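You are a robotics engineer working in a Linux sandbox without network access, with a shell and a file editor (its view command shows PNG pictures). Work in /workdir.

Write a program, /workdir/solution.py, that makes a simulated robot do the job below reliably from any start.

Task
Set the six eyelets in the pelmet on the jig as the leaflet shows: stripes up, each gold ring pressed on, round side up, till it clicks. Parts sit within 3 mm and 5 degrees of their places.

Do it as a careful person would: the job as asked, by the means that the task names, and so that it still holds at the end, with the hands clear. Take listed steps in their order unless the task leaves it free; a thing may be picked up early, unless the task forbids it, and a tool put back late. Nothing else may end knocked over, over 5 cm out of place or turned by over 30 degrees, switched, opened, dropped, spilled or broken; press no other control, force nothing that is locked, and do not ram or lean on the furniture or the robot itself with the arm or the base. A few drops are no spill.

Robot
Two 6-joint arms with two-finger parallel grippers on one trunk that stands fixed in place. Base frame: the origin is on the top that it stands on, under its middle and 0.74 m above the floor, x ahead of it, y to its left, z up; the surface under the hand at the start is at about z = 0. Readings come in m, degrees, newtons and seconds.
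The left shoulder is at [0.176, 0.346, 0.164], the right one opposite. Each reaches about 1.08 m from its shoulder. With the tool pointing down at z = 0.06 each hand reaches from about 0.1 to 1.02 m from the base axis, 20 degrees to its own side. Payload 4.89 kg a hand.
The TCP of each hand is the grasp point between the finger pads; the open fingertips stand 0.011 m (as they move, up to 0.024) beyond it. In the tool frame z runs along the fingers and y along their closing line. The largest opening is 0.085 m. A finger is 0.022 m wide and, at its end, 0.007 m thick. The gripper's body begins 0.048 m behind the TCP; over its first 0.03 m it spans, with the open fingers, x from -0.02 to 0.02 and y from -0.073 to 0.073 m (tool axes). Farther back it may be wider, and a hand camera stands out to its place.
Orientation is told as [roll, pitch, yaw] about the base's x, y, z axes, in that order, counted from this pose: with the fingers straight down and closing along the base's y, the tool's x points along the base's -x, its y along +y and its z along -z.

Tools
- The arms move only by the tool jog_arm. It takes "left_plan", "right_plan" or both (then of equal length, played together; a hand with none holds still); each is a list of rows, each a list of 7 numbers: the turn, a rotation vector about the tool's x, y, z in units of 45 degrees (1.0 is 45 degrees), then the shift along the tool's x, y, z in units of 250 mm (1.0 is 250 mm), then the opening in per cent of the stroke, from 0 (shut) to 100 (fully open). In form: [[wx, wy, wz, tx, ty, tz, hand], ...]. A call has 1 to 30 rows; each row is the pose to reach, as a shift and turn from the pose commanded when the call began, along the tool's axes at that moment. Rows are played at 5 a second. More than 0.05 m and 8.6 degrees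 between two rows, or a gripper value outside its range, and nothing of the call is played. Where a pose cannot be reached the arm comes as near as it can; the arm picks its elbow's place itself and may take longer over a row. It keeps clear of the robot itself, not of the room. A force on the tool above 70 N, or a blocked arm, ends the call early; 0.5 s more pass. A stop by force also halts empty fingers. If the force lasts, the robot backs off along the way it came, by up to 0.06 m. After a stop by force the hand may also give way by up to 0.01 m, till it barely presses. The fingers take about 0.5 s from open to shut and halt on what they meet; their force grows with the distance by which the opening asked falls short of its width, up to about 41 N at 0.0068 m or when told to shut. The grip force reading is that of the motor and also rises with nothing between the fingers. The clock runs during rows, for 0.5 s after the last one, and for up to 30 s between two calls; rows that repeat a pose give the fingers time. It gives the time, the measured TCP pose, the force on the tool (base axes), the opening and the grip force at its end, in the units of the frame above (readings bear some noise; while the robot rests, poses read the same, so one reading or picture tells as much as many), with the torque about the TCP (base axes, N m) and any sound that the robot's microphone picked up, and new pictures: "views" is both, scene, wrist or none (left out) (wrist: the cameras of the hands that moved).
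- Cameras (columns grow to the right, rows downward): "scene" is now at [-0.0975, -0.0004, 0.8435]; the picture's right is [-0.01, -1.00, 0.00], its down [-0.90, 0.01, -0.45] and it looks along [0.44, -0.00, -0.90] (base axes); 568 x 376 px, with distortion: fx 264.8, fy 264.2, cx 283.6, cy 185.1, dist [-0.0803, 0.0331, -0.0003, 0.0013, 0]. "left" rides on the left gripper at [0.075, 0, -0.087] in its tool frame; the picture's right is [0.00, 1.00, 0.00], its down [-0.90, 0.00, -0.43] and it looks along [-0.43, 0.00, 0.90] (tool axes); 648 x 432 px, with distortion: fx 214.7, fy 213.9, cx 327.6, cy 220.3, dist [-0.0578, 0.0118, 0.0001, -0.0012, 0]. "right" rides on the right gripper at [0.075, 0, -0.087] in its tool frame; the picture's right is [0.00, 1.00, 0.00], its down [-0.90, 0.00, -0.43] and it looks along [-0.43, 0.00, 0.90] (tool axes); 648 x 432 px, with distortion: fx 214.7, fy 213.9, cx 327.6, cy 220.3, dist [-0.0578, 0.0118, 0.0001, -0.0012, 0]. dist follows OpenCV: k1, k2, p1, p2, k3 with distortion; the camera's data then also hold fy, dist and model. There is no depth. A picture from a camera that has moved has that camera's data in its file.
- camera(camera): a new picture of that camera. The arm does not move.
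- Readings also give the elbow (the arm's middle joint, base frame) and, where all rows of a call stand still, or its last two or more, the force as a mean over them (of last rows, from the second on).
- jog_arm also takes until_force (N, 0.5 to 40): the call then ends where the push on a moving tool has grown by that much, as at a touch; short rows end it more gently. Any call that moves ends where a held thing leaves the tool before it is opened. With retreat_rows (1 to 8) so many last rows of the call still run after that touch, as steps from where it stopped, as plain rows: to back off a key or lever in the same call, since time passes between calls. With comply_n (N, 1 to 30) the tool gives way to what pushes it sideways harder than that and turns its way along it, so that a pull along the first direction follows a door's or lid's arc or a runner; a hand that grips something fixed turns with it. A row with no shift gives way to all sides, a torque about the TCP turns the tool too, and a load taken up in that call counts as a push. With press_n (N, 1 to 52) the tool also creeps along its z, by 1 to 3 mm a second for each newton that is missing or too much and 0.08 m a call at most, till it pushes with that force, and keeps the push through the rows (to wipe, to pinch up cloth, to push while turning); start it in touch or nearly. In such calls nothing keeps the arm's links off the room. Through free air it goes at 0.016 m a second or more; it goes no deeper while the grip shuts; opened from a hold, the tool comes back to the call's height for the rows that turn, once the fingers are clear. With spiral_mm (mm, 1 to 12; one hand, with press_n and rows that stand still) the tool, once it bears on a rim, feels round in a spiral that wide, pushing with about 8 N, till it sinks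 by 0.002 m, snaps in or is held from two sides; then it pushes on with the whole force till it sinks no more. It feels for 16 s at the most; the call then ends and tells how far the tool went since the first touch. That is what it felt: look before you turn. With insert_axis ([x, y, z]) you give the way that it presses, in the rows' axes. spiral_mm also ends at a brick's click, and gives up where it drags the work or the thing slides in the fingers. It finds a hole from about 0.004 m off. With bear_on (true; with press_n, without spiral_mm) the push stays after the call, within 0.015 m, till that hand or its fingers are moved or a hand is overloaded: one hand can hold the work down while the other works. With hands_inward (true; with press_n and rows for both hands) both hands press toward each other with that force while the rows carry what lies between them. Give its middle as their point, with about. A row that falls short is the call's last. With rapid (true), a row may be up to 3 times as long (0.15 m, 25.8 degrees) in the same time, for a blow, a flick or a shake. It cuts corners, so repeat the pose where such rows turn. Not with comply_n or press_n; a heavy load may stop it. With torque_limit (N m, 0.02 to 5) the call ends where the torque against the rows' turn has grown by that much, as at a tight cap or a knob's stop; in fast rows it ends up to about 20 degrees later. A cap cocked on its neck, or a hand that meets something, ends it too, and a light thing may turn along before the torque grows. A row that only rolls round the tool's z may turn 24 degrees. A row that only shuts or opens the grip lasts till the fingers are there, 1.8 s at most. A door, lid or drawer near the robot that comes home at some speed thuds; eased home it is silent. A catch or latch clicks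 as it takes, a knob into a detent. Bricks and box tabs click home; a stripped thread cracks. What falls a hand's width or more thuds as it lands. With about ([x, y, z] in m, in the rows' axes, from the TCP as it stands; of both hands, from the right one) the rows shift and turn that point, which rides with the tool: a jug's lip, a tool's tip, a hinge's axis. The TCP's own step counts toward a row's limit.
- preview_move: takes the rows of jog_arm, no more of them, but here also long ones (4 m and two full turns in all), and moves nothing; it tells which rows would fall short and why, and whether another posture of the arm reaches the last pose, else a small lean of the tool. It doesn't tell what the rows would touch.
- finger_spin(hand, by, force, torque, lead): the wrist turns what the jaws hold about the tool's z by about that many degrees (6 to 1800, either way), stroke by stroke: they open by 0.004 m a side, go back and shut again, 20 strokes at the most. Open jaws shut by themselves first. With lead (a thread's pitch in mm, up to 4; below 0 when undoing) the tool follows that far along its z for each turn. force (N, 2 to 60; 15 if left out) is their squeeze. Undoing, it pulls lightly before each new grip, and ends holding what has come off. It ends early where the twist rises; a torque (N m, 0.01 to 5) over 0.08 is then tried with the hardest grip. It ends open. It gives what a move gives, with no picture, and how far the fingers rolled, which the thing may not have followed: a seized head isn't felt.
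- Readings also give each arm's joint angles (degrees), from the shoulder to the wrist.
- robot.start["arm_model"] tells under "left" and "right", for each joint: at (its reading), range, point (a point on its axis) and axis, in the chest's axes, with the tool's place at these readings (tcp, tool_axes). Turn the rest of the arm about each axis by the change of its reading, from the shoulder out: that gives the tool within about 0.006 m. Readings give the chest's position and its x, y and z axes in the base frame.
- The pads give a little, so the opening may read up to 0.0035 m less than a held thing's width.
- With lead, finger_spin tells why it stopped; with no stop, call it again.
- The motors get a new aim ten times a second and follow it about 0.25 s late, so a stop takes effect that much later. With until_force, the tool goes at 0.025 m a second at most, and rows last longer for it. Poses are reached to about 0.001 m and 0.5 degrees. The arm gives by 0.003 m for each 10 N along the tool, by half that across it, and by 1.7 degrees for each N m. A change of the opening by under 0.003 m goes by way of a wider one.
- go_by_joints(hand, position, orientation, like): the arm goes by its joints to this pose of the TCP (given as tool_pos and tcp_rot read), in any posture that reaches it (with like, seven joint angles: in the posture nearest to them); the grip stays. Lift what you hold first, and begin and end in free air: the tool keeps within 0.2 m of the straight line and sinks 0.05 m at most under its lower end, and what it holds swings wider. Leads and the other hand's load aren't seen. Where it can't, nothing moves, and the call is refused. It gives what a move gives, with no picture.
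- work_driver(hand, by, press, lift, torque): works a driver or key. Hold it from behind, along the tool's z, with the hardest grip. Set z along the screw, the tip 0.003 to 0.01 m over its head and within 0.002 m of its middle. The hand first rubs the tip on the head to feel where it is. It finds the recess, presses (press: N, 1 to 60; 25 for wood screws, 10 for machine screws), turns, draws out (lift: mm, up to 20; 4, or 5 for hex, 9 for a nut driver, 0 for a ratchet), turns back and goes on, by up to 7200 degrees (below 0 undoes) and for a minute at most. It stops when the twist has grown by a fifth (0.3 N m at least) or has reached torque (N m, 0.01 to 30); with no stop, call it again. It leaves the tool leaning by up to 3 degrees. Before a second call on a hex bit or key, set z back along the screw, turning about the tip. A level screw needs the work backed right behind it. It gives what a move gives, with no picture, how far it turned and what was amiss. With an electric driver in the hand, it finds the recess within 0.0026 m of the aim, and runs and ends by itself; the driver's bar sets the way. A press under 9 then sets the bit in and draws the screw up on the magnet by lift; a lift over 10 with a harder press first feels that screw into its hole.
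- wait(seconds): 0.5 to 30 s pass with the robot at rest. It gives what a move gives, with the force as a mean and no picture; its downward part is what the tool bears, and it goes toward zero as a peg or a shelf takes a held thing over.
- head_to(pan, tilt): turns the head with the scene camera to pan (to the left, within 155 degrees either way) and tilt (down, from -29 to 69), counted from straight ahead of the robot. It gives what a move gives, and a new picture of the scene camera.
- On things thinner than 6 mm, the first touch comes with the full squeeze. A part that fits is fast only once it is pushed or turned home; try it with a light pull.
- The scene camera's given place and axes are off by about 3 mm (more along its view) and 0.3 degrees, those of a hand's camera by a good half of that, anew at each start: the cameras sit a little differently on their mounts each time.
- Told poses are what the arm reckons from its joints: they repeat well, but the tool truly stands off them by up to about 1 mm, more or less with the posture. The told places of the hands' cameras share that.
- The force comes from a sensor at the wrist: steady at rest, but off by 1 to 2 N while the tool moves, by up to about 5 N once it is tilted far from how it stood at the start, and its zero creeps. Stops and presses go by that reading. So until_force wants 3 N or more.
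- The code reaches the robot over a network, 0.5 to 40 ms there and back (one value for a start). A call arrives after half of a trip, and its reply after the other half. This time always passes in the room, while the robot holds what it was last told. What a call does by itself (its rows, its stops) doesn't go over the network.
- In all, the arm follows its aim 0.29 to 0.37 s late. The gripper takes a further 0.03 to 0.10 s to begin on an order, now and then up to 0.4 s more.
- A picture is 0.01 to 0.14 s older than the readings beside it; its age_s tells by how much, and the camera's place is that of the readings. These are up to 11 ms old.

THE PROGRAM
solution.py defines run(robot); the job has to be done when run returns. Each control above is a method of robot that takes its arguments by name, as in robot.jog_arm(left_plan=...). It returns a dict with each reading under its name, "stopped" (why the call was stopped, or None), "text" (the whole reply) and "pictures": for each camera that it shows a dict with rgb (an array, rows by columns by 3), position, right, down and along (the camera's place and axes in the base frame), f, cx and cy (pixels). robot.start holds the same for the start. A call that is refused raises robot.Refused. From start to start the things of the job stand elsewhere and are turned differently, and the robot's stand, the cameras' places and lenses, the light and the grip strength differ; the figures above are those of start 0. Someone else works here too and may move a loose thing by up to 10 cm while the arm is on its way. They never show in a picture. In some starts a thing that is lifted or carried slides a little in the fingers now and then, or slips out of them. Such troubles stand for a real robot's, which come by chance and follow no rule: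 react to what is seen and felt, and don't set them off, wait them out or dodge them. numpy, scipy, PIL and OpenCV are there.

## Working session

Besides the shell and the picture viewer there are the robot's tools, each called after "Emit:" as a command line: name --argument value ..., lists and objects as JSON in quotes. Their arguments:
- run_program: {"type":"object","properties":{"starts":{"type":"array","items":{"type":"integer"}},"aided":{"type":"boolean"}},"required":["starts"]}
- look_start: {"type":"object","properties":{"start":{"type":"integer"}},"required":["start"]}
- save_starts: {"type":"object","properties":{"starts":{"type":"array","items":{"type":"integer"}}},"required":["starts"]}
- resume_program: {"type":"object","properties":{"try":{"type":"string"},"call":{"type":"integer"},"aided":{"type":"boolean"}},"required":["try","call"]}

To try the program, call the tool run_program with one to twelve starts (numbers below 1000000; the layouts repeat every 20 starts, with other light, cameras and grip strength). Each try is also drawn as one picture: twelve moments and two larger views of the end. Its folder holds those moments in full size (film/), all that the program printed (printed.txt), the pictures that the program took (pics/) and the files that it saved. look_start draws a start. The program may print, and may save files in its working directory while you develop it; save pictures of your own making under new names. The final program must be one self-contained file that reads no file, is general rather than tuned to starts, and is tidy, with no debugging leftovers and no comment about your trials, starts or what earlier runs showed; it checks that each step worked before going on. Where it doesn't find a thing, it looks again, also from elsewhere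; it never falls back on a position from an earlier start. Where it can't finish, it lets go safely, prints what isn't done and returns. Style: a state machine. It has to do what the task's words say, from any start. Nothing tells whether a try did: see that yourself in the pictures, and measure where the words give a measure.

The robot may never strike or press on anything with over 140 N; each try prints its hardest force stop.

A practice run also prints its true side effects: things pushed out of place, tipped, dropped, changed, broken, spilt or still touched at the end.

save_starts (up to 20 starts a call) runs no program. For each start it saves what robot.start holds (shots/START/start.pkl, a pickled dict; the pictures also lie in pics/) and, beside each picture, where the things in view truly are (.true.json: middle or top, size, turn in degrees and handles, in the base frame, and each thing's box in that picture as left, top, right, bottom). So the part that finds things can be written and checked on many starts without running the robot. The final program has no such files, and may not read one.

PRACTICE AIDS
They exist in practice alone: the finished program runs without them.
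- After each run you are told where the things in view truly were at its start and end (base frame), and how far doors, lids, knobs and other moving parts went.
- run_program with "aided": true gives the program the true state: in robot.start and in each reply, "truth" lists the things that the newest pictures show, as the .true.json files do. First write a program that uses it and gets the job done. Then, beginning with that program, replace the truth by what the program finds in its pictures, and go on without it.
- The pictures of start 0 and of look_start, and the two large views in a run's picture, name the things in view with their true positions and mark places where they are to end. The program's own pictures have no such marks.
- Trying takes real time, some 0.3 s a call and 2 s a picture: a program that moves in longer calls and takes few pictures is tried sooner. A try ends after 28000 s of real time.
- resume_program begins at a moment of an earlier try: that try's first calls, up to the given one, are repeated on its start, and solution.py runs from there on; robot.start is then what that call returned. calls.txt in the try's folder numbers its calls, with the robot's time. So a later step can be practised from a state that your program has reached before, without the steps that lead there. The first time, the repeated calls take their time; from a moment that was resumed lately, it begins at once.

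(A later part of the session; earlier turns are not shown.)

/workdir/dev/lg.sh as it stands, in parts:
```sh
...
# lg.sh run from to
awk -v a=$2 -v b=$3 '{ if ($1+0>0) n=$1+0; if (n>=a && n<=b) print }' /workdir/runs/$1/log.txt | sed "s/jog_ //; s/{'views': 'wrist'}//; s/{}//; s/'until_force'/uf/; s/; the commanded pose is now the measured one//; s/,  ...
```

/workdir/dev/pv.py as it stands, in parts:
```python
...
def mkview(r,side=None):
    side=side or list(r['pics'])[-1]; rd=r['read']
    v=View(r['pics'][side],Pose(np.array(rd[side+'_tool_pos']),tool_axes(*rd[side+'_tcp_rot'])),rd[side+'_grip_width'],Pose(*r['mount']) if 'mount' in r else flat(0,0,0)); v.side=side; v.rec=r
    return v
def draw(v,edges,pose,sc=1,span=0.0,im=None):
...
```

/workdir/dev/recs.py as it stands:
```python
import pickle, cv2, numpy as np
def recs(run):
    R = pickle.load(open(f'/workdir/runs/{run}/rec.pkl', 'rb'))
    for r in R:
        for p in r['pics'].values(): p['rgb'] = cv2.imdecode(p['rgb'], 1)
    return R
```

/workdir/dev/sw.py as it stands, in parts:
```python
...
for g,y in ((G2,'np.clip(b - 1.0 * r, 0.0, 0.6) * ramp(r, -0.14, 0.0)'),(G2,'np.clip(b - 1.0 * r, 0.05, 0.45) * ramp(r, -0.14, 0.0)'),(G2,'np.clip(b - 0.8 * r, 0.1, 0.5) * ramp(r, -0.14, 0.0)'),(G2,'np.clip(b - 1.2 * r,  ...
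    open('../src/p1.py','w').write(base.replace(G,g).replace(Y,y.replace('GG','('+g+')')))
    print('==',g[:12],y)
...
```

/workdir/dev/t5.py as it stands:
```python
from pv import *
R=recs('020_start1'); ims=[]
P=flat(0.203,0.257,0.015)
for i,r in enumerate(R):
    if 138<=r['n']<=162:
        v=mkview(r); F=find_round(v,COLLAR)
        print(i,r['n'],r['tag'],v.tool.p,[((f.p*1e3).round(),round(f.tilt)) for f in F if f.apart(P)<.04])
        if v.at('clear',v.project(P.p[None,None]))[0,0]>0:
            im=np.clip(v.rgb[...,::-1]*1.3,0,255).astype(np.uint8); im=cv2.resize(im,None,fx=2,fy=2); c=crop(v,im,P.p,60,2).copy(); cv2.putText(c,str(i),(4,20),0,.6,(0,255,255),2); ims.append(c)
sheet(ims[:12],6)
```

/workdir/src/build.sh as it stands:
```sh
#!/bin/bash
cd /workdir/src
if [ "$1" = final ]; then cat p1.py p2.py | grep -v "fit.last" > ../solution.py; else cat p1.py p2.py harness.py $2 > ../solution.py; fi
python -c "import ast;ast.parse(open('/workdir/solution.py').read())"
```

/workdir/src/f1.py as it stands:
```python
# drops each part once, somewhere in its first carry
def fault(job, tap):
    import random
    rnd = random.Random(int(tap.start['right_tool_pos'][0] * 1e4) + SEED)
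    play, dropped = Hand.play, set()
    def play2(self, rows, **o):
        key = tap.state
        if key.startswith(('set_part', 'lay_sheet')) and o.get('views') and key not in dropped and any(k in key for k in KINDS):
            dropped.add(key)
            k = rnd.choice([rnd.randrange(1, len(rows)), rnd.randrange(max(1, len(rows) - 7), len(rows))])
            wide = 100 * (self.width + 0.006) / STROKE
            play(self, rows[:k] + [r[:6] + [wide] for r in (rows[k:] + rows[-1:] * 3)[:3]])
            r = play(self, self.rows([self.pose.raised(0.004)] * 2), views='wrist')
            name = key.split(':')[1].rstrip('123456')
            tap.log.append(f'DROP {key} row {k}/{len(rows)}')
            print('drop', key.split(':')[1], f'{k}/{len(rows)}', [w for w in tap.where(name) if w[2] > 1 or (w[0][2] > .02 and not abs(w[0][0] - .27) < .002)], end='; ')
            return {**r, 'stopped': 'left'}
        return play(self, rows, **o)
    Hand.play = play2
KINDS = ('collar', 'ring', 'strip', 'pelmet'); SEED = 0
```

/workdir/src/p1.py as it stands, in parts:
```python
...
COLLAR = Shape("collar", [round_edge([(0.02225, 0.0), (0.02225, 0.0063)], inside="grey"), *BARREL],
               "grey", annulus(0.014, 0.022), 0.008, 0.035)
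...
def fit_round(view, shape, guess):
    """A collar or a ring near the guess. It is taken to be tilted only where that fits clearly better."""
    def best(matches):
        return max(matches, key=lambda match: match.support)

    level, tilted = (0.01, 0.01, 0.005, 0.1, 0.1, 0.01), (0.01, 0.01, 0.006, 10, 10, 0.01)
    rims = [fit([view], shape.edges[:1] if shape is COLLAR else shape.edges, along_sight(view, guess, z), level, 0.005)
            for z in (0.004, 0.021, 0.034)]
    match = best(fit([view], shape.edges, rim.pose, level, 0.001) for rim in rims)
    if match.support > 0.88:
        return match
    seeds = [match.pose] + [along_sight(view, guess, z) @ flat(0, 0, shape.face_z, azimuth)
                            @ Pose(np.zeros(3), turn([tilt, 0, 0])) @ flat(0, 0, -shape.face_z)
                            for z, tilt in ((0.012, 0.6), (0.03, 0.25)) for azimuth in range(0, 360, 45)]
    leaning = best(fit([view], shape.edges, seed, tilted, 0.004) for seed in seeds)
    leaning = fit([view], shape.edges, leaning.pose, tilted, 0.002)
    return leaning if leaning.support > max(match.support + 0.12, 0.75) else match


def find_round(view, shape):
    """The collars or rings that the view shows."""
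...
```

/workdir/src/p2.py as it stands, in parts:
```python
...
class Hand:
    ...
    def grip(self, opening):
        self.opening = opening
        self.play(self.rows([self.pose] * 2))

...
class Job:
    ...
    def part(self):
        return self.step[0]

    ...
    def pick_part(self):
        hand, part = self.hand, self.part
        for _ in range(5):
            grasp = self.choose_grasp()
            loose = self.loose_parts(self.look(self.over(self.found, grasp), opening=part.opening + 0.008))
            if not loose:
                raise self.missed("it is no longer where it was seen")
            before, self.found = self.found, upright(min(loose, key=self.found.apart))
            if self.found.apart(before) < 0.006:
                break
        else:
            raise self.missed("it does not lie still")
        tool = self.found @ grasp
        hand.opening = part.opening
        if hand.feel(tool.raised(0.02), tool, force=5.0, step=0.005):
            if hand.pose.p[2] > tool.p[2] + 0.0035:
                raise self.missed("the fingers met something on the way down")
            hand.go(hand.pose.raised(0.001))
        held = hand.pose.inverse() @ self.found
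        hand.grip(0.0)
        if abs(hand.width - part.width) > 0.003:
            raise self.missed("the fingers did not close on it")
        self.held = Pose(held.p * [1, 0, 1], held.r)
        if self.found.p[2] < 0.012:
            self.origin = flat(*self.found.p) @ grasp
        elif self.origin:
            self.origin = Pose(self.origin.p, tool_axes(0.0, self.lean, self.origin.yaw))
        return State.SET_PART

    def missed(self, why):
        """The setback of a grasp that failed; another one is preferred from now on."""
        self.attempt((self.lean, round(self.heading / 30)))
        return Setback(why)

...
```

```bash
cd /workdir && python - <<'EOF'
s=open('src/p1.py').read()
s=s.replace("    if match.support > 0.88:\n        return match\n","    if match.support > (0.8 if shape is COLLAR else 0.68):\n        return match\n")
open('src/p1.py','w').write(s)
EOF
cd dev && time python ev.py 016 && python t5.py
```

```text
FALSE collar [('016_start14', 17, [269.0, 323.0, 6.0])]
collar target 63 missed 0 mean [ 0.28 -0.25 -0.17] sd [0.69 0.72 0.38] max [1.53 1.56 1.31] tilt>3.5: 0 max 0.3
   missed []
   worst [('016_start13', 27, [-0.1, -1.6, -0.0], 0.0), ('016_start13', 12, [-0.3, -1.5, -0.4], 0.0), ('016_start9', 17, [1.5, -0.8, 0.4], 0.0)]
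collar loose 325 missed 1 mean [-0.32  0.16 -0.34] sd [1.01 0.96 1.11] max [4.63 2.81 5.  ] tilt>3.5: 0 max 0.3
   missed [('016_start17', 23)]
collar seated 31 missed 21 mean [0.03 0.41 1.06] sd [0.8  1.53 1.36] max [1.33 3.24 2.95] tilt>3.5: 0 max 0.3
FALSE ring []
ring target 55 missed 0 mean [ 0.29 -0.14 -0.32] sd [0.73 0.62 0.56] max [1.67 1.35 1.57] tilt>3.5: 0 max 0.0
   missed []
   worst [('016_start11', 74, [-1.7, -0.1, -1.3], 0.0), ('016_start11', 54, [-1.6, -0.4, -1.2], 0.0), ('016_start11', 59, [-0.7, 0.4, -1.6], 0.0)]
ring loose 285 missed 5 mean [ 0.45 -0.09  0.06] sd [0.87 0.72 0.88] max [3.   2.79 3.81] tilt>3.5: 0 max 0.0
   missed [('016_start11', 73), ('016_start13', 69), ('016_start16', 58), ('016_start16', 63), ('016_start16', 73)]
ring seated 9 missed 1 mean [-0.97  5.23 -4.13] sd [0.94 1.13 0.81] max [2.44 7.74 6.11] tilt>3.5: 0 max 0.0
56 138 find_part:collar6 [0.34 0.34 0.11] [(array([200., 251.,   9.]), 32)]
57 139 find_part:collar6 [ 0.33 -0.    0.14] []
58 140 find_part:collar6 [0.46 0.4  0.16] []
59 141 find_part:collar6 [0.33 0.5  0.13] [(array([200., 249.,   9.]), 33)]
60 142 find_part:collar6 [0.3  0.2  0.12] []
61 144 pick_part:collar6 [0.2  0.27 0.08] [(array([203., 253.,  12.]), 31)]
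62 147 check_pocket:collar6 [0.27 0.18 0.08] [(array([202., 254.,  11.]), 31)]
63 148 find_part:collar6 [0.34 0.34 0.11] [(array([199., 251.,   8.]), 32)]
64 149 find_part:collar6 [ 0.33 -0.    0.14] []
65 150 find_part:collar6 [0.46 0.4  0.16] []
66 151 find_part:collar6 [0.33 0.5  0.13] [(array([200., 248.,   8.]), 33)]
67 152 find_part:collar6 [0.3  0.2  0.12] [(array([201., 254.,  10.]), 29)]
68 153 find_part:collar6 [0.38 0.12 0.16] [(array([202., 254.,  11.]), 32)]
69 154 find_part:collar6 [ 0.38 -0.1   0.16] []
70 155 find_part:collar6 [ 0.3  -0.12  0.12] []
71 158 check_pocket:collar6 [0.27 0.18 0.08] [(array([202., 254.,  11.]), 31)]
72 159 find_part:collar6 [0.34 0.34 0.11] []
73 161 pick_part:collar6 [0.2  0.26 0.07] [(array([202., 253.,  12.]), 31)]
real	0m41.652s
user	1m18.020s
sys	0m1.029s
```

```bash
cd /workdir/dev && python - <<'EOF'
from pv import *
R=recs('016_start14'); r=R[17]; v=mkview(r)
print(r['tag'],v.tool.p,[(t['centre']) for t in r['truth'] if 'collar' in t['name']])
F=find_round(v,COLLAR); print([(f.p*1e3,f.tilt) for f in F])
im=None
for f in F: im=draw(v,COLLAR.edges,f,2,im=im)
cv2.imwrite('../v/a.png',im[::-1,::-1])
EOF
```

```text
pick_part:collar2 [0.22 0.32 0.08] [[0.23, 0.472, 0.014], [0.222, 0.399, 0.014], [0.283, 0.322, 0.014], [0.301, 0.465, 0.014], [0.294, 0.392, 0.014], [0.27, -0.166, 0.029]]
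[(array([223.09, 399.34,   5.65]), 0.008541544134834569), (array([269.08, 322.78,   6.06]), 0.005399388406853648), (array([230.73, 472.66,   5.16]), 0.009338148319743054), (array([302.47, 464.73,   5.62]), 0.013279454445180633)]
```

View /workdir/v/a.png

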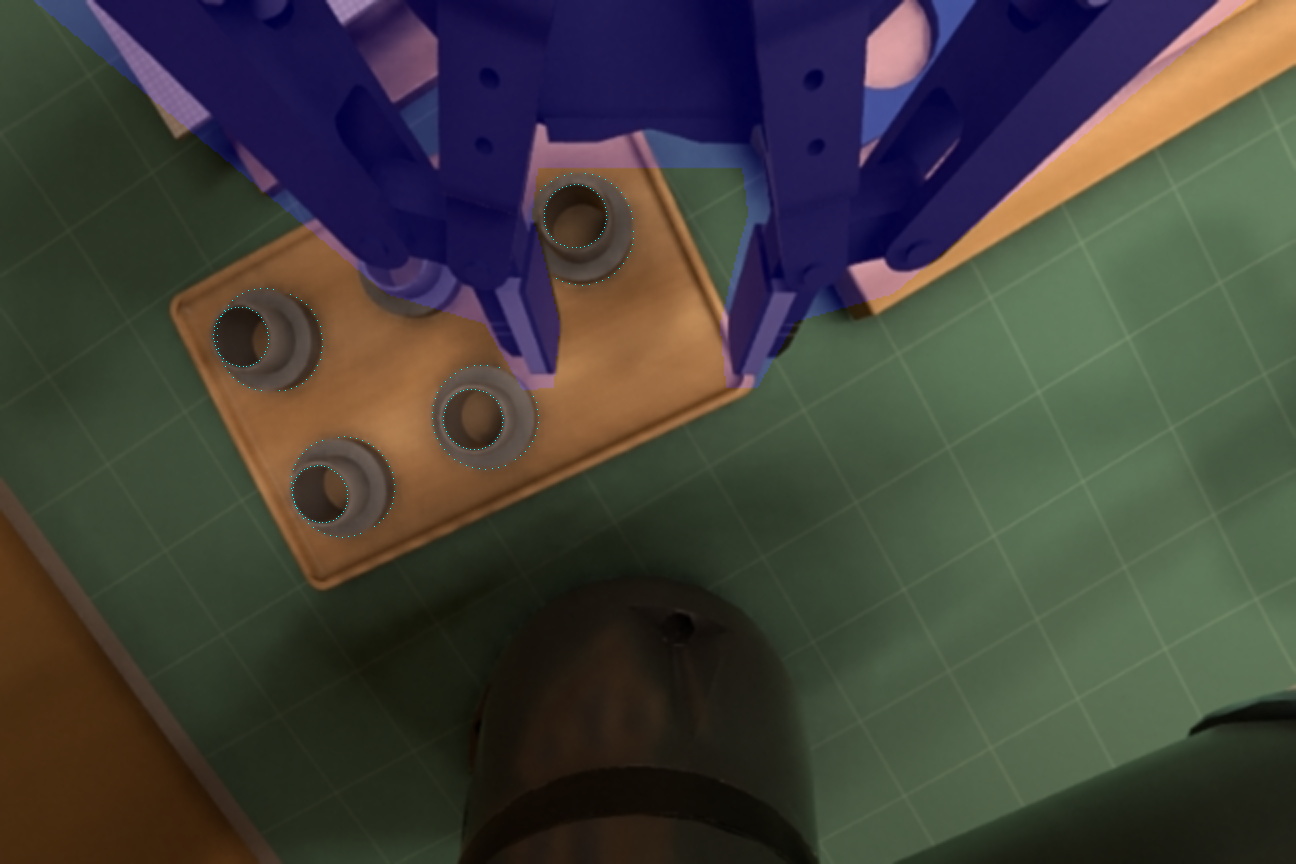

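```bash
cd /workdir && python - <<'EOF'
s=open('src/p2.py').read()
s=s.replace("""        if abs(hand.width - part.width) > 0.003:
            raise self.missed("the fingers did not close on it")
""","""        if abs(hand.width - part.width) > 0.003:
            hand.grip(part.opening)
            raise self.missed("the fingers did not close on it")
""")
open('src/p2.py','w').write(s)
EOF
src/build.sh dev f1.py
```

```text
(no output)
```

Emit:
run_program --starts '[0,1,2,3]' --aided true

```text
start 0: the program ran to its end; ended at 574 s after 391 calls; force stops 0; side effects: none; picture: runs/021_start0/film.png
truly, at the start (base frame, m): buckram strip middle [0.414, 0.277, 0.025], turned -90.0 degrees; striped pelmet middle [0.409, -0.215, 0.026], turned -90.0 degrees; eyelet collar middle [0.197, 0.446, 0.014], turned -89.0 degrees; eyelet collar middle [0.198, 0.373, 0.014], turned -89.0 degrees; eyelet collar middle [0.2, 0.3, 0.014], turned -89.0 degrees; eyelet collar middle [0.269, 0.447, 0.014], turned -89.0 degrees; eyelet collar middle [0.27, 0.374, 0.014], turned -89.0 degrees; eyelet collar middle [0.272, 0.301, 0.014], turned -89.0 degrees; eyelet ring middle [0.204, -0.306, 0.009], turned -91.0 degrees; eyelet ring middle [0.203, -0.379, 0.009], turned -91.0 degrees; eyelet ring middle [0.276, -0.306, 0.009], turned -91.0 degrees; eyelet ring middle [0.275, -0.379, 0.009], turned -91.0 degrees; eyelet ring middle [0.275, -0.452, 0.009], turned -91.0 degrees; leaflet middle [0.595, 0.045, 0.133], turned -92.0 degrees; pelmet rest middle [0.41, -0.215, 0.012], turned -90.0 degrees; back ring tray middle [0.234, 0.374, 0.005], turned -89.0 degrees
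truly, at the end (base frame, m): buckram strip middle [0.271, 0.01, 0.029], turned -90.0 degrees; striped pelmet middle [0.243, 0.01, 0.031], turned -90.0 degrees; eyelet collar middle [0.271, 0.185, 0.029], turned -110.0 degrees; eyelet collar middle [0.27, 0.046, 0.029], turned -96.0 degrees; eyelet collar middle [0.27, -0.094, 0.029], turned -73.0 degrees; eyelet collar middle [0.27, 0.116, 0.029], turned -105.0 degrees; eyelet collar middle [0.27, -0.024, 0.029], turned -96.0 degrees; eyelet collar middle [0.271, -0.166, 0.029], turned -63.0 degrees; eyelet ring middle [0.27, 0.116, 0.037], turned -107.0 degrees; eyelet ring middle [0.27, -0.024, 0.037], turned -90.0 degrees; eyelet ring middle [0.271, -0.166, 0.037], turned -67.0 degrees; eyelet ring middle [0.271, 0.185, 0.037], turned -87.0 degrees; eyelet ring middle [0.27, 0.046, 0.037], turned -85.0 degrees; eyelet ring middle [0.27, -0.094, 0.037], turned -73.0 degrees; buckram rest middle [0.414, 0.277, 0.012], turned -90.0 degrees; front ring tray middle [0.239, -0.379, 0.005], turned -91.0 degrees
drop collar1 14/16 [([0.27, -0.156, 0.032], -73.0, 8)]; call 23 collar 1: the left hand was stopped: left
drop collar2 6/14 [([0.231, 0.137, 0.037], -84.0, 8)]; call 46 collar 2: the left hand was stopped: left
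drop collar3 9/15 [([0.27, 0.133, 0.033], -107.0, 11)]; call 69 collar 3: the left hand was stopped: left
drop collar4 8/13 [([0.242, 0.153, 0.034], -105.0, 0)]; call 92 collar 4: the left hand was stopped: left
drop collar5 11/13 [([0.27, 0.12, 0.032], -129.0, 7)]; call 115 collar 5: the left hand was stopped: left
call 123 collar 5: the left hand was stopped: stopped in row 5 (left hand): the held thing left the tool; the commanded pose is now the measured one
call 142 collar 6: it is no longer where it was seen
drop collar6 5/11 []; call 152 collar 6: the left hand was stopped: left
drop strip 9/14 [([0.38, 0.008, 0.028], -90.0, 1)]; call 179 strip: the left hand was stopped: left
drop pelmet 12/13 [([0.243, 0.012, 0.031], -90.0, 0)]; call 213 pelmet: the right hand was stopped: left
drop ring6 16/17 []; call 224 ring 6: the right hand was stopped: left
drop ring5 10/15 [([0.25, -0.012, 0.04], -98.0, 9)]; call 243 ring 5: the right hand was stopped: left
drop ring4 10/15 [([0.273, -0.075, 0.041], -75.0, 9)]; call 275 ring 4: the right hand was stopped: left
drop ring3 11/14 [([0.261, -0.072, 0.04], -79.0, 9)]; call 307 ring 3: the right hand was stopped: left
drop ring2 10/14 [([0.271, -0.179, 0.041], -61.0, 10)]; call 339 ring 2: the right hand was stopped: left
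drop ring1 4/12 []; call 371 ring 1: the right hand was stopped: left
END t 574.1 calls 391 finished True {('collar 1', 'fetch'): 2, ('collar 2', 'fetch'): 2, ('collar 3', 'fetch'): 2, ('collar 4', 'fetch'): 2, ('collar 5', 'fetch'): 3, ('collar 5', 'setback'): 2, ('collar 6', 'fetch'): 3, ('collar 6', 'setback'): 2, ('strip', 'fetch'): 2, ('ring 6', 'press'): 1, ('ring 5', 'fetch'): 2, ('ring 5', 'press'): 1, ('ring 4', 'fetch'): 2, ('ring 4', 'press'): 1, ('ring 3', 'fetch'): 2, ('ring 3', 'press'): 1, ('ring 2', 'fetch'): 2, ('ring 2', 'press'): 1, ('ring 1', 'fetch'): 2}

start 1: the program ran to its end; ended at 848 s after 486 calls; force stops 0; side effects: none; picture: runs/021_start1/film.png
truly, at the start (base frame, m): buckram strip middle [0.414, 0.257, 0.025], turned -93.0 degrees; striped pelmet middle [0.409, -0.215, 0.026], turned -90.0 degrees; eyelet collar middle [0.216, 0.39, 0.014], turned -90.0 degrees; eyelet collar middle [0.216, 0.317, 0.014], turned -90.0 degrees; eyelet collar middle [0.288, 0.463, 0.014], turned -90.0 degrees; eyelet collar middle [0.288, 0.39, 0.014], turned -90.0 degrees; eyelet collar middle [0.288, 0.317, 0.014], turned -90.0 degrees; eyelet ring middle [0.198, -0.301, 0.009], turned -86.0 degrees; eyelet ring middle [0.202, -0.374, 0.009], turned -86.0 degrees; eyelet ring middle [0.207, -0.447, 0.009], turned -86.0 degrees; eyelet ring middle [0.27, -0.297, 0.009], turned -86.0 degrees; eyelet ring middle [0.274, -0.37, 0.009], turned -86.0 degrees; eyelet ring middle [0.279, -0.443, 0.009], turned -86.0 degrees; leaflet middle [0.588, 0.05, 0.133], turned -90.0 degrees; pelmet rest middle [0.41, -0.215, 0.012], turned -90.0 degrees; buckram rest middle [0.414, 0.257, 0.012], turned -93.0 degrees
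truly, at the end (base frame, m): buckram strip middle [0.269, 0.01, 0.029], turned -90.0 degrees; striped pelmet middle [0.242, 0.01, 0.031], turned -90.0 degrees; eyelet collar middle [0.27, 0.185, 0.029], turned -114.0 degrees; eyelet collar middle [0.27, 0.044, 0.029], turned -87.0 degrees; eyelet collar middle [0.269, -0.095, 0.029], turned -98.0 degrees; eyelet collar middle [0.269, 0.114, 0.029], turned -120.0 degrees; eyelet collar middle [0.27, -0.025, 0.029], turned -95.0 degrees; eyelet collar middle [0.269, -0.164, 0.029], turned -85.0 degrees; eyelet ring middle [0.231, -0.252, 0.011], turned -80.0 degrees; eyelet ring middle [0.269, -0.095, 0.037], turned -62.0 degrees; eyelet ring middle [0.27, 0.185, 0.039], turned -94.0 degrees; eyelet ring middle [0.27, -0.025, 0.037], turned -51.0 degrees; buckram rest middle [0.414, 0.257, 0.012], turned -93.0 degrees; back ring tray middle [0.252, 0.39, 0.005], turned -90.0 degrees; front ring tray middle [0.238, -0.372, 0.005], turned -86.0 degrees; pelmet rest middle [0.411, -0.205, 0.012], turned -90.0 degrees
drop collar1 16/17 [([0.269, -0.166, 0.032], -96.0, 7)]; call 23 collar 1: the left hand was stopped: left
drop collar2 4/15 [([0.219, 0.259, 0.019], -112.0, 31)]; call 46 collar 2: the left hand was stopped: left
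drop collar3 11/15 [([0.275, 0.075, 0.034], -104.0, 0)]; call 70 collar 3: the left hand was stopped: left
drop collar4 6/13 [([0.238, 0.259, 0.021], -101.0, 40)]; call 93 collar 4: the left hand was stopped: left
drop collar5 5/13 []; call 117 collar 5: the left hand was stopped: left
drop collar6 6/12 []; call 141 collar 6: the left hand was stopped: left
drop strip 12/14 [([0.293, 0.01, 0.039], -90.0, 1)]; call 168 strip: the left hand was stopped: left
drop pelmet 6/13 [([0.397, -0.038, 0.026], -90.0, 0)]; call 209 pelmet: the right hand was stopped: left
call 219 pelmet: something is in the way of the fingers
drop ring6 12/17 [([0.269, 0.069, 0.04], -85.0, 9)]; call 258 ring 6: the right hand was stopped: left
drop ring5 10/15 [([0.248, -0.009, 0.04], -95.0, 8)]; call 282 ring 5: the right hand was stopped: left
drop ring4 9/15 [([0.273, -0.116, 0.041], -75.0, 9)]; call 314 ring 4: the right hand was stopped: left
drop ring3 6/13 [([0.231, -0.252, 0.011], -80.0, 19)]; call 346 ring 3: the right hand was stopped: left
drop ring2 11/14 [([0.231, -0.252, 0.011], -80.0, 19), ([0.26, -0.148, 0.041], -52.0, 9)]; call 370 ring 2: the right hand was stopped: left
call 403 ring 1: none is in sight
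call 414 ring 1: none is in sight
call 425 ring 1: none is in sight
call 436 ring 1: none is in sight
call 447 ring 1: none is in sight
call 458 ring 1: none is in sight
call 469 ring 1: none is in sight
call 480 ring 1: none is in sight
Not done: ring 1, check of the rings
END t 847.9 calls 486 finished False {('collar 1', 'fetch'): 2, ('collar 2', 'fetch'): 2, ('collar 3', 'fetch'): 2, ('collar 4', 'fetch'): 2, ('collar 5', 'fetch'): 2, ('collar 6', 'fetch'): 2, ('strip', 'fetch'): 7, ('pelmet', 'fetch'): 3, ('pelmet', 'setback'): 2, ('ring 6', 'fetch'): 2, ('ring 5', 'fetch'): 2, ('ring 5', 'press'): 1, ('ring 4', 'fetch'): 2, ('ring 4', 'press'): 1, ('ring 3', 'fetch'): 2, ('ring 2', 'fetch'): 2, ('ring 2', 'press'): 1, ('ring 1', 'fetch'): 9, ('ring 1', 'setback'): 8}

start 2: the program ran to its end; ended at 545 s after 349 calls; force stops 1, the hardest at 70 N; side effects: none; picture: runs/021_start2/film.png
truly, at the start (base frame, m): buckram strip middle [0.406, 0.272, 0.025], turned -89.0 degrees; striped pelmet middle [0.395, -0.22, 0.026], turned -91.0 degrees; eyelet collar middle [0.203, 0.379, 0.014], turned -92.0 degrees; eyelet collar middle [0.2, 0.306, 0.014], turned -92.0 degrees; eyelet collar middle [0.277, 0.45, 0.014], turned -92.0 degrees; eyelet collar middle [0.275, 0.377, 0.014], turned -92.0 degrees; eyelet ring middle [0.214, -0.29, 0.009], turned -90.0 degrees; eyelet ring middle [0.214, -0.363, 0.009], turned -90.0 degrees; eyelet ring middle [0.214, -0.436, 0.009], turned -90.0 degrees; eyelet ring middle [0.286, -0.29, 0.009], turned -90.0 degrees; eyelet ring middle [0.286, -0.363, 0.009], turned -90.0 degrees; eyelet ring middle [0.286, -0.436, 0.009], turned -90.0 degrees; leaflet middle [0.585, 0.028, 0.133],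 turned -89.0 degrees; pelmet rest middle [0.395, -0.22, 0.012], turned -91.0 degrees; buckram rest middle [0.406, 0.272, 0.012], turned -89.0 degrees; eyelet setting jig middle [0.245, 0.01, 0.019], turned -90.0 degrees
truly, at the end (base frame, m): buckram strip middle [0.27, 0.008, 0.029], turned -90.0 degrees; striped pelmet middle [0.244, 0.009, 0.031], turned -90.0 degrees; eyelet collar middle [0.271, 0.184, 0.029], turned -134.0 degrees; eyelet collar middle [0.27, 0.044, 0.029], turned -103.0 degrees; eyelet collar middle [0.271, -0.096, 0.029], turned -73.0 degrees; eyelet collar middle [0.27, 0.114, 0.029], turned -109.0 degrees; eyelet collar middle [0.271, -0.026, 0.029], turned -108.0 degrees; eyelet collar middle [0.271, -0.166, 0.029], turned -82.0 degrees; eyelet ring middle [0.27, 0.114, 0.037], turned -108.0 degrees; eyelet ring middle [0.271, -0.026, 0.037], turned -94.0 degrees; eyelet ring middle [0.271, -0.166, 0.037], turned -64.0 degrees; eyelet ring middle [0.271, 0.184, 0.037], turned -90.0 degrees; eyelet ring middle [0.271, -0.096, 0.037], turned -68.0 degrees; buckram rest middle [0.406, 0.272, 0.012], turned -89.0 degrees; front ring tray middle [0.251, -0.366, 0.005], turned -90.0 degrees; back ring tray middle [0.239, 0.378, 0.005], turned -92.0 degrees
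drop collar1 13/16 [([0.272, -0.123, 0.034], -94.0, 0)]; call 23 collar 1: the left hand was stopped: left
drop collar2 10/15 [([0.248, 0.035, 0.034], -83.0, 0)]; call 46 collar 2: the left hand was stopped: left
drop collar3 14/15 []; call 69 collar 3: the left hand was stopped: left
drop collar4 12/13 []; call 80 collar 4: the left hand was stopped: left
drop collar5 10/12 []; call 93 collar 5: the left hand was stopped: left
drop collar6 10/11 []; call 104 collar 6: the left hand was stopped: left
drop strip 3/14 [([0.407, 0.206, 0.025], -89.0, 0)]; call 118 strip: the left hand was stopped: left
drop pelmet 8/13 [([0.37, 0.01, 0.033], -90.0, 7)]; call 156 pelmet: the right hand was stopped: left
drop ring6 1/16 []; call 183 ring 6: the right hand was stopped: left
drop ring5 12/15 [([0.263, 0.07, 0.04], -98.0, 9)]; call 207 ring 5: the right hand was stopped: left
drop ring4 2/15 []; call 231 ring 4: the right hand was stopped: left
drop ring3 8/13 [([0.251, -0.146, 0.04], -86.0, 8)]; call 255 ring 3: the right hand was stopped: left
drop ring2 10/13 [([0.272, -0.135, 0.04], -58.0, 8)]; call 287 ring 2: the right hand was stopped: left
drop ring1 7/11 [([0.251, -0.262, 0.012], -64.0, 8)]; call 311 ring 1: the right hand was stopped: left
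call 320 ring 1: the fingers did not close on it
END t 545.0 calls 349 finished True {('collar 1', 'fetch'): 2, ('collar 2', 'fetch'): 2, ('strip', 'fetch'): 2, ('pelmet', 'fetch'): 2, ('ring 6', 'fetch'): 2, ('ring 5', 'fetch'): 2, ('ring 4', 'fetch'): 2, ('ring 3', 'fetch'): 2, ('ring 3', 'press'): 1, ('ring 2', 'fetch'): 2, ('ring 1', 'fetch'): 3, ('ring 1', 'setback'): 2, ('ring 1', 'press'): 1}

start 3: the program ran to its end; ended at 785 s after 439 calls; force stops 0; side effects: none; picture: runs/021_start3/film.png
truly, at the start (base frame, m): buckram strip middle [0.41, 0.235, 0.025], turned -90.0 degrees; striped pelmet middle [0.419, -0.259, 0.026], turned -92.0 degrees; eyelet collar middle [0.211, 0.458, 0.014], turned -89.0 degrees; eyelet collar middle [0.213, 0.385, 0.014], turned -89.0 degrees; eyelet collar middle [0.214, 0.312, 0.014], turned -89.0 degrees; eyelet collar middle [0.283, 0.459, 0.014], turned -89.0 degrees; eyelet collar middle [0.285, 0.386, 0.014], turned -89.0 degrees; eyelet collar middle [0.286, 0.313, 0.014], turned -89.0 degrees; eyelet ring middle [0.213, -0.304, 0.009], turned -93.0 degrees; eyelet ring middle [0.209, -0.377, 0.009], turned -93.0 degrees; eyelet ring middle [0.204, -0.45, 0.009], turned -93.0 degrees; eyelet ring middle [0.284, -0.308, 0.009], turned -93.0 degrees; eyelet ring middle [0.28, -0.381, 0.009], turned -93.0 degrees; eyelet ring middle [0.276, -0.454, 0.009], turned -93.0 degrees; leaflet middle [0.611, -0.033, 0.133], turned -89.0 degrees; buckram rest middle [0.41, 0.235, 0.012], turned -90.0 degrees
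truly, at the end (base frame, m): buckram strip middle [0.27, 0.011, 0.029], turned -90.0 degrees; striped pelmet middle [0.243, 0.011, 0.031], turned -90.0 degrees; eyelet collar middle [0.27, 0.185, 0.029], turned -124.0 degrees; eyelet collar middle [0.271, 0.045, 0.029], turned -94.0 degrees; eyelet collar middle [0.27, -0.165, 0.029], turned -79.0 degrees; eyelet collar middle [0.27, 0.115, 0.029], turned -112.0 degrees; eyelet collar middle [0.27, -0.095, 0.029], turned -87.0 degrees; eyelet collar middle [0.27, -0.024, 0.029], turned -80.0 degrees; eyelet ring middle [0.27, 0.185, 0.037], turned -102.0 degrees; eyelet ring middle [0.27, -0.024, 0.037], turned -82.0 degrees; eyelet ring middle [0.27, -0.095, 0.037], turned -52.0 degrees; eyelet ring middle [0.27, 0.115, 0.037], turned -100.0 degrees; eyelet ring middle [0.271, 0.045, 0.037], turned -68.0 degrees; eyelet ring middle [0.271, -0.244, 0.004], turned -72.0 degrees; pelmet rest middle [0.42, -0.265, 0.012], turned -92.0 degrees; back ring tray middle [0.249, 0.385, 0.005], turned -89.0 degrees
drop collar1 11/16 [([0.275, -0.025, 0.032], -93.0, 8)]; call 23 collar 1: the left hand was stopped: left
drop collar2 11/17 [([0.274, 0.076, 0.034], -98.0, 0), ([0.275, -0.025, 0.032], -93.0, 8)]; call 47 collar 2: the left hand was stopped: left
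drop collar3 4/5 []; call 69 collar 3: the left hand was stopped: left
drop collar4 10/13 [([0.261, 0.101, 0.034], -104.0, 0)]; call 80 collar 4: the left hand was stopped: left
drop collar5 9/13 [([0.275, 0.213, 0.034], -122.0, 0)]; call 103 collar 5: the left hand was stopped: left
drop collar6 10/12 [([0.27, 0.192, 0.032], -134.0, 8)]; call 126 collar 6: the left hand was stopped: left
drop strip 7/13 [([0.41, 0.027, 0.027], -90.0, 1)]; call 152 strip: the left hand was stopped: left
drop pelmet 4/14 [([0.409, -0.157, 0.026], -90.0, 0)]; call 182 pelmet: the right hand was stopped: left
call 192 pelmet: something is in the way of the fingers
drop ring6 6/17 [([0.228, -0.167, 0.037], -93.0, 0)]; call 224 ring 6: the right hand was stopped: left
drop ring5 11/15 [([0.271, 0.018, 0.04], -89.0, 9)]; call 248 ring 5: the right hand was stopped: left
drop ring4 12/15 [([0.271, -0.011, 0.041], -73.0, 10)]; call 280 ring 4: the right hand was stopped: left
drop ring3 13/14 []; call 312 ring 3: the right hand was stopped: left
drop ring2 9/14 []; call 331 ring 2: the right hand was stopped: left
call 356 ring 1: none is in sight
call 367 ring 1: none is in sight
call 378 ring 1: none is in sight
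call 389 ring 1: none is in sight
call 400 ring 1: none is in sight
call 411 ring 1: none is in sight
call 422 ring 1: none is in sight
call 433 ring 1: none is in sight
Not done: ring 1, check of the rings
END t 785.0 calls 439 finished False {('collar 1', 'fetch'): 2, ('collar 2', 'fetch'): 2, ('collar 4', 'fetch'): 2, ('collar 5', 'fetch'): 2, ('collar 6', 'fetch'): 2, ('strip', 'fetch'): 2, ('pelmet', 'fetch'): 3, ('pelmet', 'setback'): 2, ('ring 6', 'fetch'): 2, ('ring 5', 'fetch'): 2, ('ring 5', 'press'): 1, ('ring 4', 'fetch'): 2, ('ring 4', 'press'): 1, ('ring 3', 'press'): 1, ('ring 2', 'fetch'): 2, ('ring 1', 'fetch'): 9, ('ring 1', 'setback'): 8}
```

```bash
cd /workdir && grep -n "ring6" runs/021_start1/log.txt | sed "s/jog_ //; s/{'views': 'wrist'}//; s/{}//; s/'until_force'/uf/; s/; the commanded pose is now the measured one//; s/, /,/g" | cut -c1-220 | tail -40; echo; grep -n -i "70 N\|above\|overload\|backed" runs/021_start2/log.txt | cut -c1-400
```

```text
275:251 t406.5 check_barrel:ring6  r [0.2734,0.1868,0.0842] [-0.1,29.9,29.8] w0.0604 F[0.1,-0.7,0.4] g0.0  PIC89
276:252 t410.4 find_part:ring6  r [0.3396,-0.34,0.1103] [0.2,30.0,0.2] w0.0604 F[-0.6,-0.4,0.1] g0.1  PIC90
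277:253 t410.4 pick_part:ring6 prev  r [0.3396,-0.34,0.1103] [0.2,30.0,0.2] w0.0604 F[-0.6,-0.4,0.1] g0.1 
278:254 t412.6 pick_part:ring6  r [0.2733,-0.2957,0.0767] [-0.3,30.2,30.0] w0.0644 F[0.5,-0.4,0.0] g0.0  PIC91
279:255 t415.8 pick_part:ring6 {uf: 5.0} r [0.2721,-0.295,0.0301] [0.1,29.8,30.1] w0.0564 F[-0.5,-1.0,0.8] g0.0 
280:256 t417.9 pick_part:ring6  r [0.2721,-0.295,0.0301] [0.1,29.8,30.1] w0.044 F[-0.3,-0.7,1.3] g38.2 
281:257 t421.6 set_part:ring6  r [0.27,0.1859,0.0739] [0.1,30.3,30.5] w0.0496 F[-0.4,-0.6,0.5] g0.0 
282:258 t423.3 set_part:ring6  r [0.271,0.1864,0.0778] [0.2,30.3,30.4] w0.0 F[0.5,-1.2,0.0] g29.4  PIC92
283:DROP set_part:ring6 row 12/17
285:259 t423.3 recover:ring6 prev  r [0.271,0.1864,0.0778] [0.2,30.3,30.4] w0.0 F[0.5,-1.2,0.0] g29.4 
286:260 t424.4 recover:ring6  r [0.2708,0.1862,0.1102] [0.2,30.2,30.4] w0.0 F[-0.3,-0.6,-0.3] g29.2 
287:261 t425.7 check_barrel:ring6  r [0.2731,0.1867,0.0853] [-0.4,29.9,29.5] w0.0604 F[-0.1,-0.1,0.7] g0.1  PIC93
288:262 t425.7 pick_part:ring6 prev  r [0.2731,0.1867,0.0853] [-0.4,29.9,29.5] w0.0604 F[-0.1,-0.1,0.7] g0.1 
289:263 t427.6 pick_part:ring6  r [0.2717,0.0745,0.0852] [-11.5,36.8,33.9] w0.0644 F[-0.3,-0.8,0.0] g0.0  PIC94
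290:264 t430.5 pick_part:ring6 {uf: 5.0} r [0.2717,0.071,0.0618] [0.1,30.3,40.0] w0.0564 F[-0.4,-0.8,0.7] g0.1 
291:265 t432.6 pick_part:ring6  r [0.2718,0.071,0.0618] [0.1,30.3,40.0] w0.0444 F[-0.3,-0.5,1.4] g38.5 
292:266 t434.5 set_part:ring6  r [0.2716,0.1868,0.0741] [-0.3,29.7,30.0] w0.0444 F[0.2,-0.9,0.0] g38.5  PIC95
293:267 t435.4 set_part:ring6  r [0.2718,0.1866,0.0718] [-0.3,29.7,30.0] w0.0444 F[-0.2,-0.8,0.1] g38.1 
294:268 t436.3 set_part:ring6  r [0.2724,0.1861,0.0703] [-0.3,29.7,30.0] w0.0444 F[0.0,-1.1,-0.1] g39.3 
295:269 t437.2 set_part:ring6  r [0.2722,0.1864,0.068] [-0.3,29.7,30.0] w0.0444 F[0.1,-0.4,0.6] g38.6 
296:270 t438.9 set_part:ring6 {uf: 8.0} r [0.2725,0.1865,0.0614] [-0.3,29.6,30.0] w0.0444 F[-0.1,-1.3,1.3] g39.3 
297:   FEEL set_part:ring6 [ 0.6 -0.2  1.1] held [-10.1  -0.4  25.7] click False
298:271 t440.3 set_part:ring6 {uf: 15.0} r [0.2729,0.1865,0.0574] [0.0,29.7,30.3] w0.044 F[-0.7,-3.6,10.7] g37.9 ['heard: snap']
299:   FEEL set_part:ring6 [ 0.9 -0.1 -2.9] held [-10.1  -0.4  25.7] click True
300:272 t442.4 set_part:ring6  r [0.273,0.1865,0.0572] [0.2,29.6,30.4] w0.0556 F[-0.1,-0.4,0.2] g0.1 ['heard: pop']
301:273 t443.3 set_part:ring6  r [0.2723,0.1871,0.079] [-0.1,29.9,29.7] w0.0556 F[-0.1,-0.6,-0.1] g0.0 
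302:274 t444.6 check_barrel:ring6  r [0.2728,0.1864,0.0846] [-0.1,29.9,30.2] w0.06 F[0.0,-0.7,-0.1] g0.0  PIC96

359:319 t502.9 pick_part:ring1 jog_ {} r [0.2536, -0.2573, 0.0405] [0.1, 30.1, 38.8] w0.0064 F[1.8, -2.2, 1.4] g35.5 ['stops so far: 1, the hardest at 70 N', 'stopped in row 1 (right hand): the force on the tool passed its limit at 70 N (the readings are from after the stop); the commanded pose is now the measured one']
360:320 t504.3 pick_part:ring1 jog_ {} r [0.2534, -0.2572, 0.0404] [0.0, 30.1, 38.7] w0.056 F[1.1, -0.5, -0.5] g0.0 ['stops so far: 1, the hardest at 70 N']
363:322 t505.6 recover:ring1 jog_ {} r [0.2533, -0.2571, 0.11] [0.0, 30.0, 38.7] w0.056 F[0.9, -0.9, -0.1] g0.0 ['stops so far: 1, the hardest at 70 N']
364:323 t507.2 check_barrel:ring1 jog_ {'views': 'wrist'} r [0.2727, -0.1637, 0.0847] [0.3, 30.1, 30.2] w0.0599 F[1.5, -1.9, -0.1] g0.0 ['stops so far: 1, the hardest at 70 N'] PIC119
365:324 t509.4 find_part:ring1 jog_ {'views': 'wrist'} r [0.3403, -0.3399, 0.1103] [0.0, 30.3, 0.0] w0.0599 F[0.7, -0.6, 0.3] g0.0 ['stops so far: 1, the hardest at 70 N'] PIC120
367:326 t512.1 pick_part:ring1 jog_ {'views': 'wrist'} r [0.2655, -0.2709, 0.0765] [-0.1, 30.0, 50.8] w0.0641 F[1.7, -0.9, -1.0] g0.1 ['stops so far: 1, the hardest at 70 N'] PIC121
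368:327 t514.8 pick_part:ring1 jog_ {'until_force': 5.0} r [0.2652, -0.2694, 0.0325] [-0.1, 30.0, 50.7] w0.056 F[1.2, -0.6, -0.2] g0.0 ['stops so far: 1, the hardest at 70 N']
369:328 t516.7 pick_part:ring1 jog_ {} r [0.2651, -0.2694, 0.0334] [-0.2, 29.9, 50.7] w0.0445 F[1.2, -0.6, -0.2] g36.9 ['stops so far: 1, the hardest at 70 N']
370:329 t518.8 set_part:ring1 jog_ {'views': 'wrist'} r [0.2739, -0.1641, 0.073] [0.0, 29.8, 30.0] w0.0445 F[0.8, -1.6, -0.2] g36.8 ['stops so far: 1, the hardest at 70 N'] PIC122
371:330 t519.7 set_part:ring1 jog_ {} r [0.2758, -0.1649, 0.0706] [0.0, 29.8, 30.0] w0.0445 F[1.2, -0.7, 0.1] g36.6 ['stops so far: 1, the hardest at 70 N']
372:331 t520.6 set_part:ring1 jog_ {} r [0.2759, -0.1647, 0.0688] [0.0, 29.8, 30.0] w0.0445 F[1.1, -0.8, -0.1] g36.8 ['stops so far: 1, the hardest at 70 N']
373:332 t521.4 set_part:ring1 jog_ {} r [0.2756, -0.1648, 0.0669] [0.0, 29.8, 30.0] w0.0445 F[1.1, -0.5, 0.0] g36.5 ['stops so far: 1, the hardest at 70 N']
374:333 t523.1 set_part:ring1 jog_ {'until_force': 8.0} r [0.2755, -0.1649, 0.0603] [-0.1, 29.8, 30.0] w0.0445 F[1.1, -0.4, 1.4] g37.1 ['stops so far: 1, the hardest at 70 N']
376:334 t524.8 set_part:ring1 jog_ {'until_force': 15.0} r [0.276, -0.1645, 0.0583] [-0.6, 30.0, 29.7] w0.0445 F[1.6, 0.3, 0.9] g36.6 ['stops so far: 1, the hardest at 70 N']
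378:335 t526.0 set_part:ring1 jog_ {} r [0.275, -0.1651, 0.0581] [0.2, 29.9, 30.1] w0.056 F[1.0, -0.7, 0.1] g0.0 ['stops so far: 1, the hardest at 70 N']
379:336 t526.9 set_part:ring1 jog_ {} r [0.275, -0.1647, 0.0835] [0.0, 29.9, 30.0] w0.056 F[1.1, -0.9, -0.4] g0.0 ['stops so far: 1, the hardest at 70 N']
380:337 t528.2 check_barrel:ring1 jog_ {'views': 'wrist'} r [0.2726, -0.1634, 0.0844] [-0.1, 29.9, 29.9] w0.0599 F[1.4, -0.6, -0.1] g0.0 ['stops so far: 1, the hardest at 70 N'] PIC123
381:338 t529.9 press_ring:ring1 jog_ {} r [0.2708, -0.1664, 0.085] [0.2, 0.2, 44.8] w0.0311 F[0.3, -0.2, -0.3] g0.0 ['stops so far: 1, the hardest at 70 N']
382:339 t530.7 press_ring:ring1 jog_ {} r [0.2709, -0.1661, 0.0776] [0.2, 0.2, 44.8] w0.0308 F[0.2, -0.2, 0.4] g0.1 ['stops so far: 1, the hardest at 70 N']
383:340 t531.6 press_ring:ring1 jog_ {} r [0.2709, -0.1661, 0.0767] [0.2, 0.2, 44.8] w0.0308 F[0.3, -0.2, 0.4] g0.0 ['stops so far: 1, the hardest at 70 N']
384:341 t532.4 press_ring:ring1 jog_ {} r [0.271, -0.1662, 0.0749] [0.2, 0.2, 44.8] w0.0308 F[0.1, -0.6, 0.8] g0.0 ['stops so far: 1, the hardest at 70 N']
385:342 t534.9 press_ring:ring1 jog_ {'until_force': 15.0} r [0.2711, -0.1666, 0.0647] [0.0, 0.2, 45.1] w0.0308 F[0.1, 0.7, 2.0] g0.0 ['heard: snap', 'stops so far: 1, the hardest at 70 N']
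386:343 t535.8 press_ring:ring1 jog_ {} r [0.2708, -0.1666, 0.0705] [0.0, 0.1, 45.1] w0.0311 F[0.3, 0.2, -0.2] g0.0 ['stops so far: 1, the hardest at 70 N']
387:344 t537.5 press_ring:ring1 jog_ {'until_force': 4.0} r [0.2707, -0.1667, 0.0646] [0.0, 0.1, 45.1] w0.0311 F[0.5, 0.1, 0.5] g0.2 ['stops so far: 1, the hardest at 70 N']
388:345 t538.3 press_ring:ring1 jog_ {} r [0.2704, -0.1667, 0.0893] [0.0, 0.1, 45.1] w0.0311 F[-0.2, -0.3, -0.2] g0.0 ['stops so far: 1, the hardest at 70 N']
389:346 t540.8 check_row:checkoftherings jog_ {'views': 'wrist'} r [0.3195, 0.0102, 0.1098] [-0.1, 29.8, 0.2] w0.0851 F[0.1, -1.2, 0.2] g0.1 ['stops so far: 1, the hardest at 70 N'] PIC124
391:348 t541.9 leave:leaving jog_ {} r [0.3195, 0.0101, 0.1149] [-0.1, 29.8, 0.2] w0.0851 F[0.8, -1.0, 0.1] g0.1 ['stops so far: 1, the hardest at 70 N']
392:349 t545.0 leave:leaving jog_ {} r [0.3982, -0.4013, 0.2194] [0.4, 0.1, -0.3] w0.0851 F[-0.2, -0.1, 0.0] g0.1 ['stops so far: 1, the hardest at 70 N']
```

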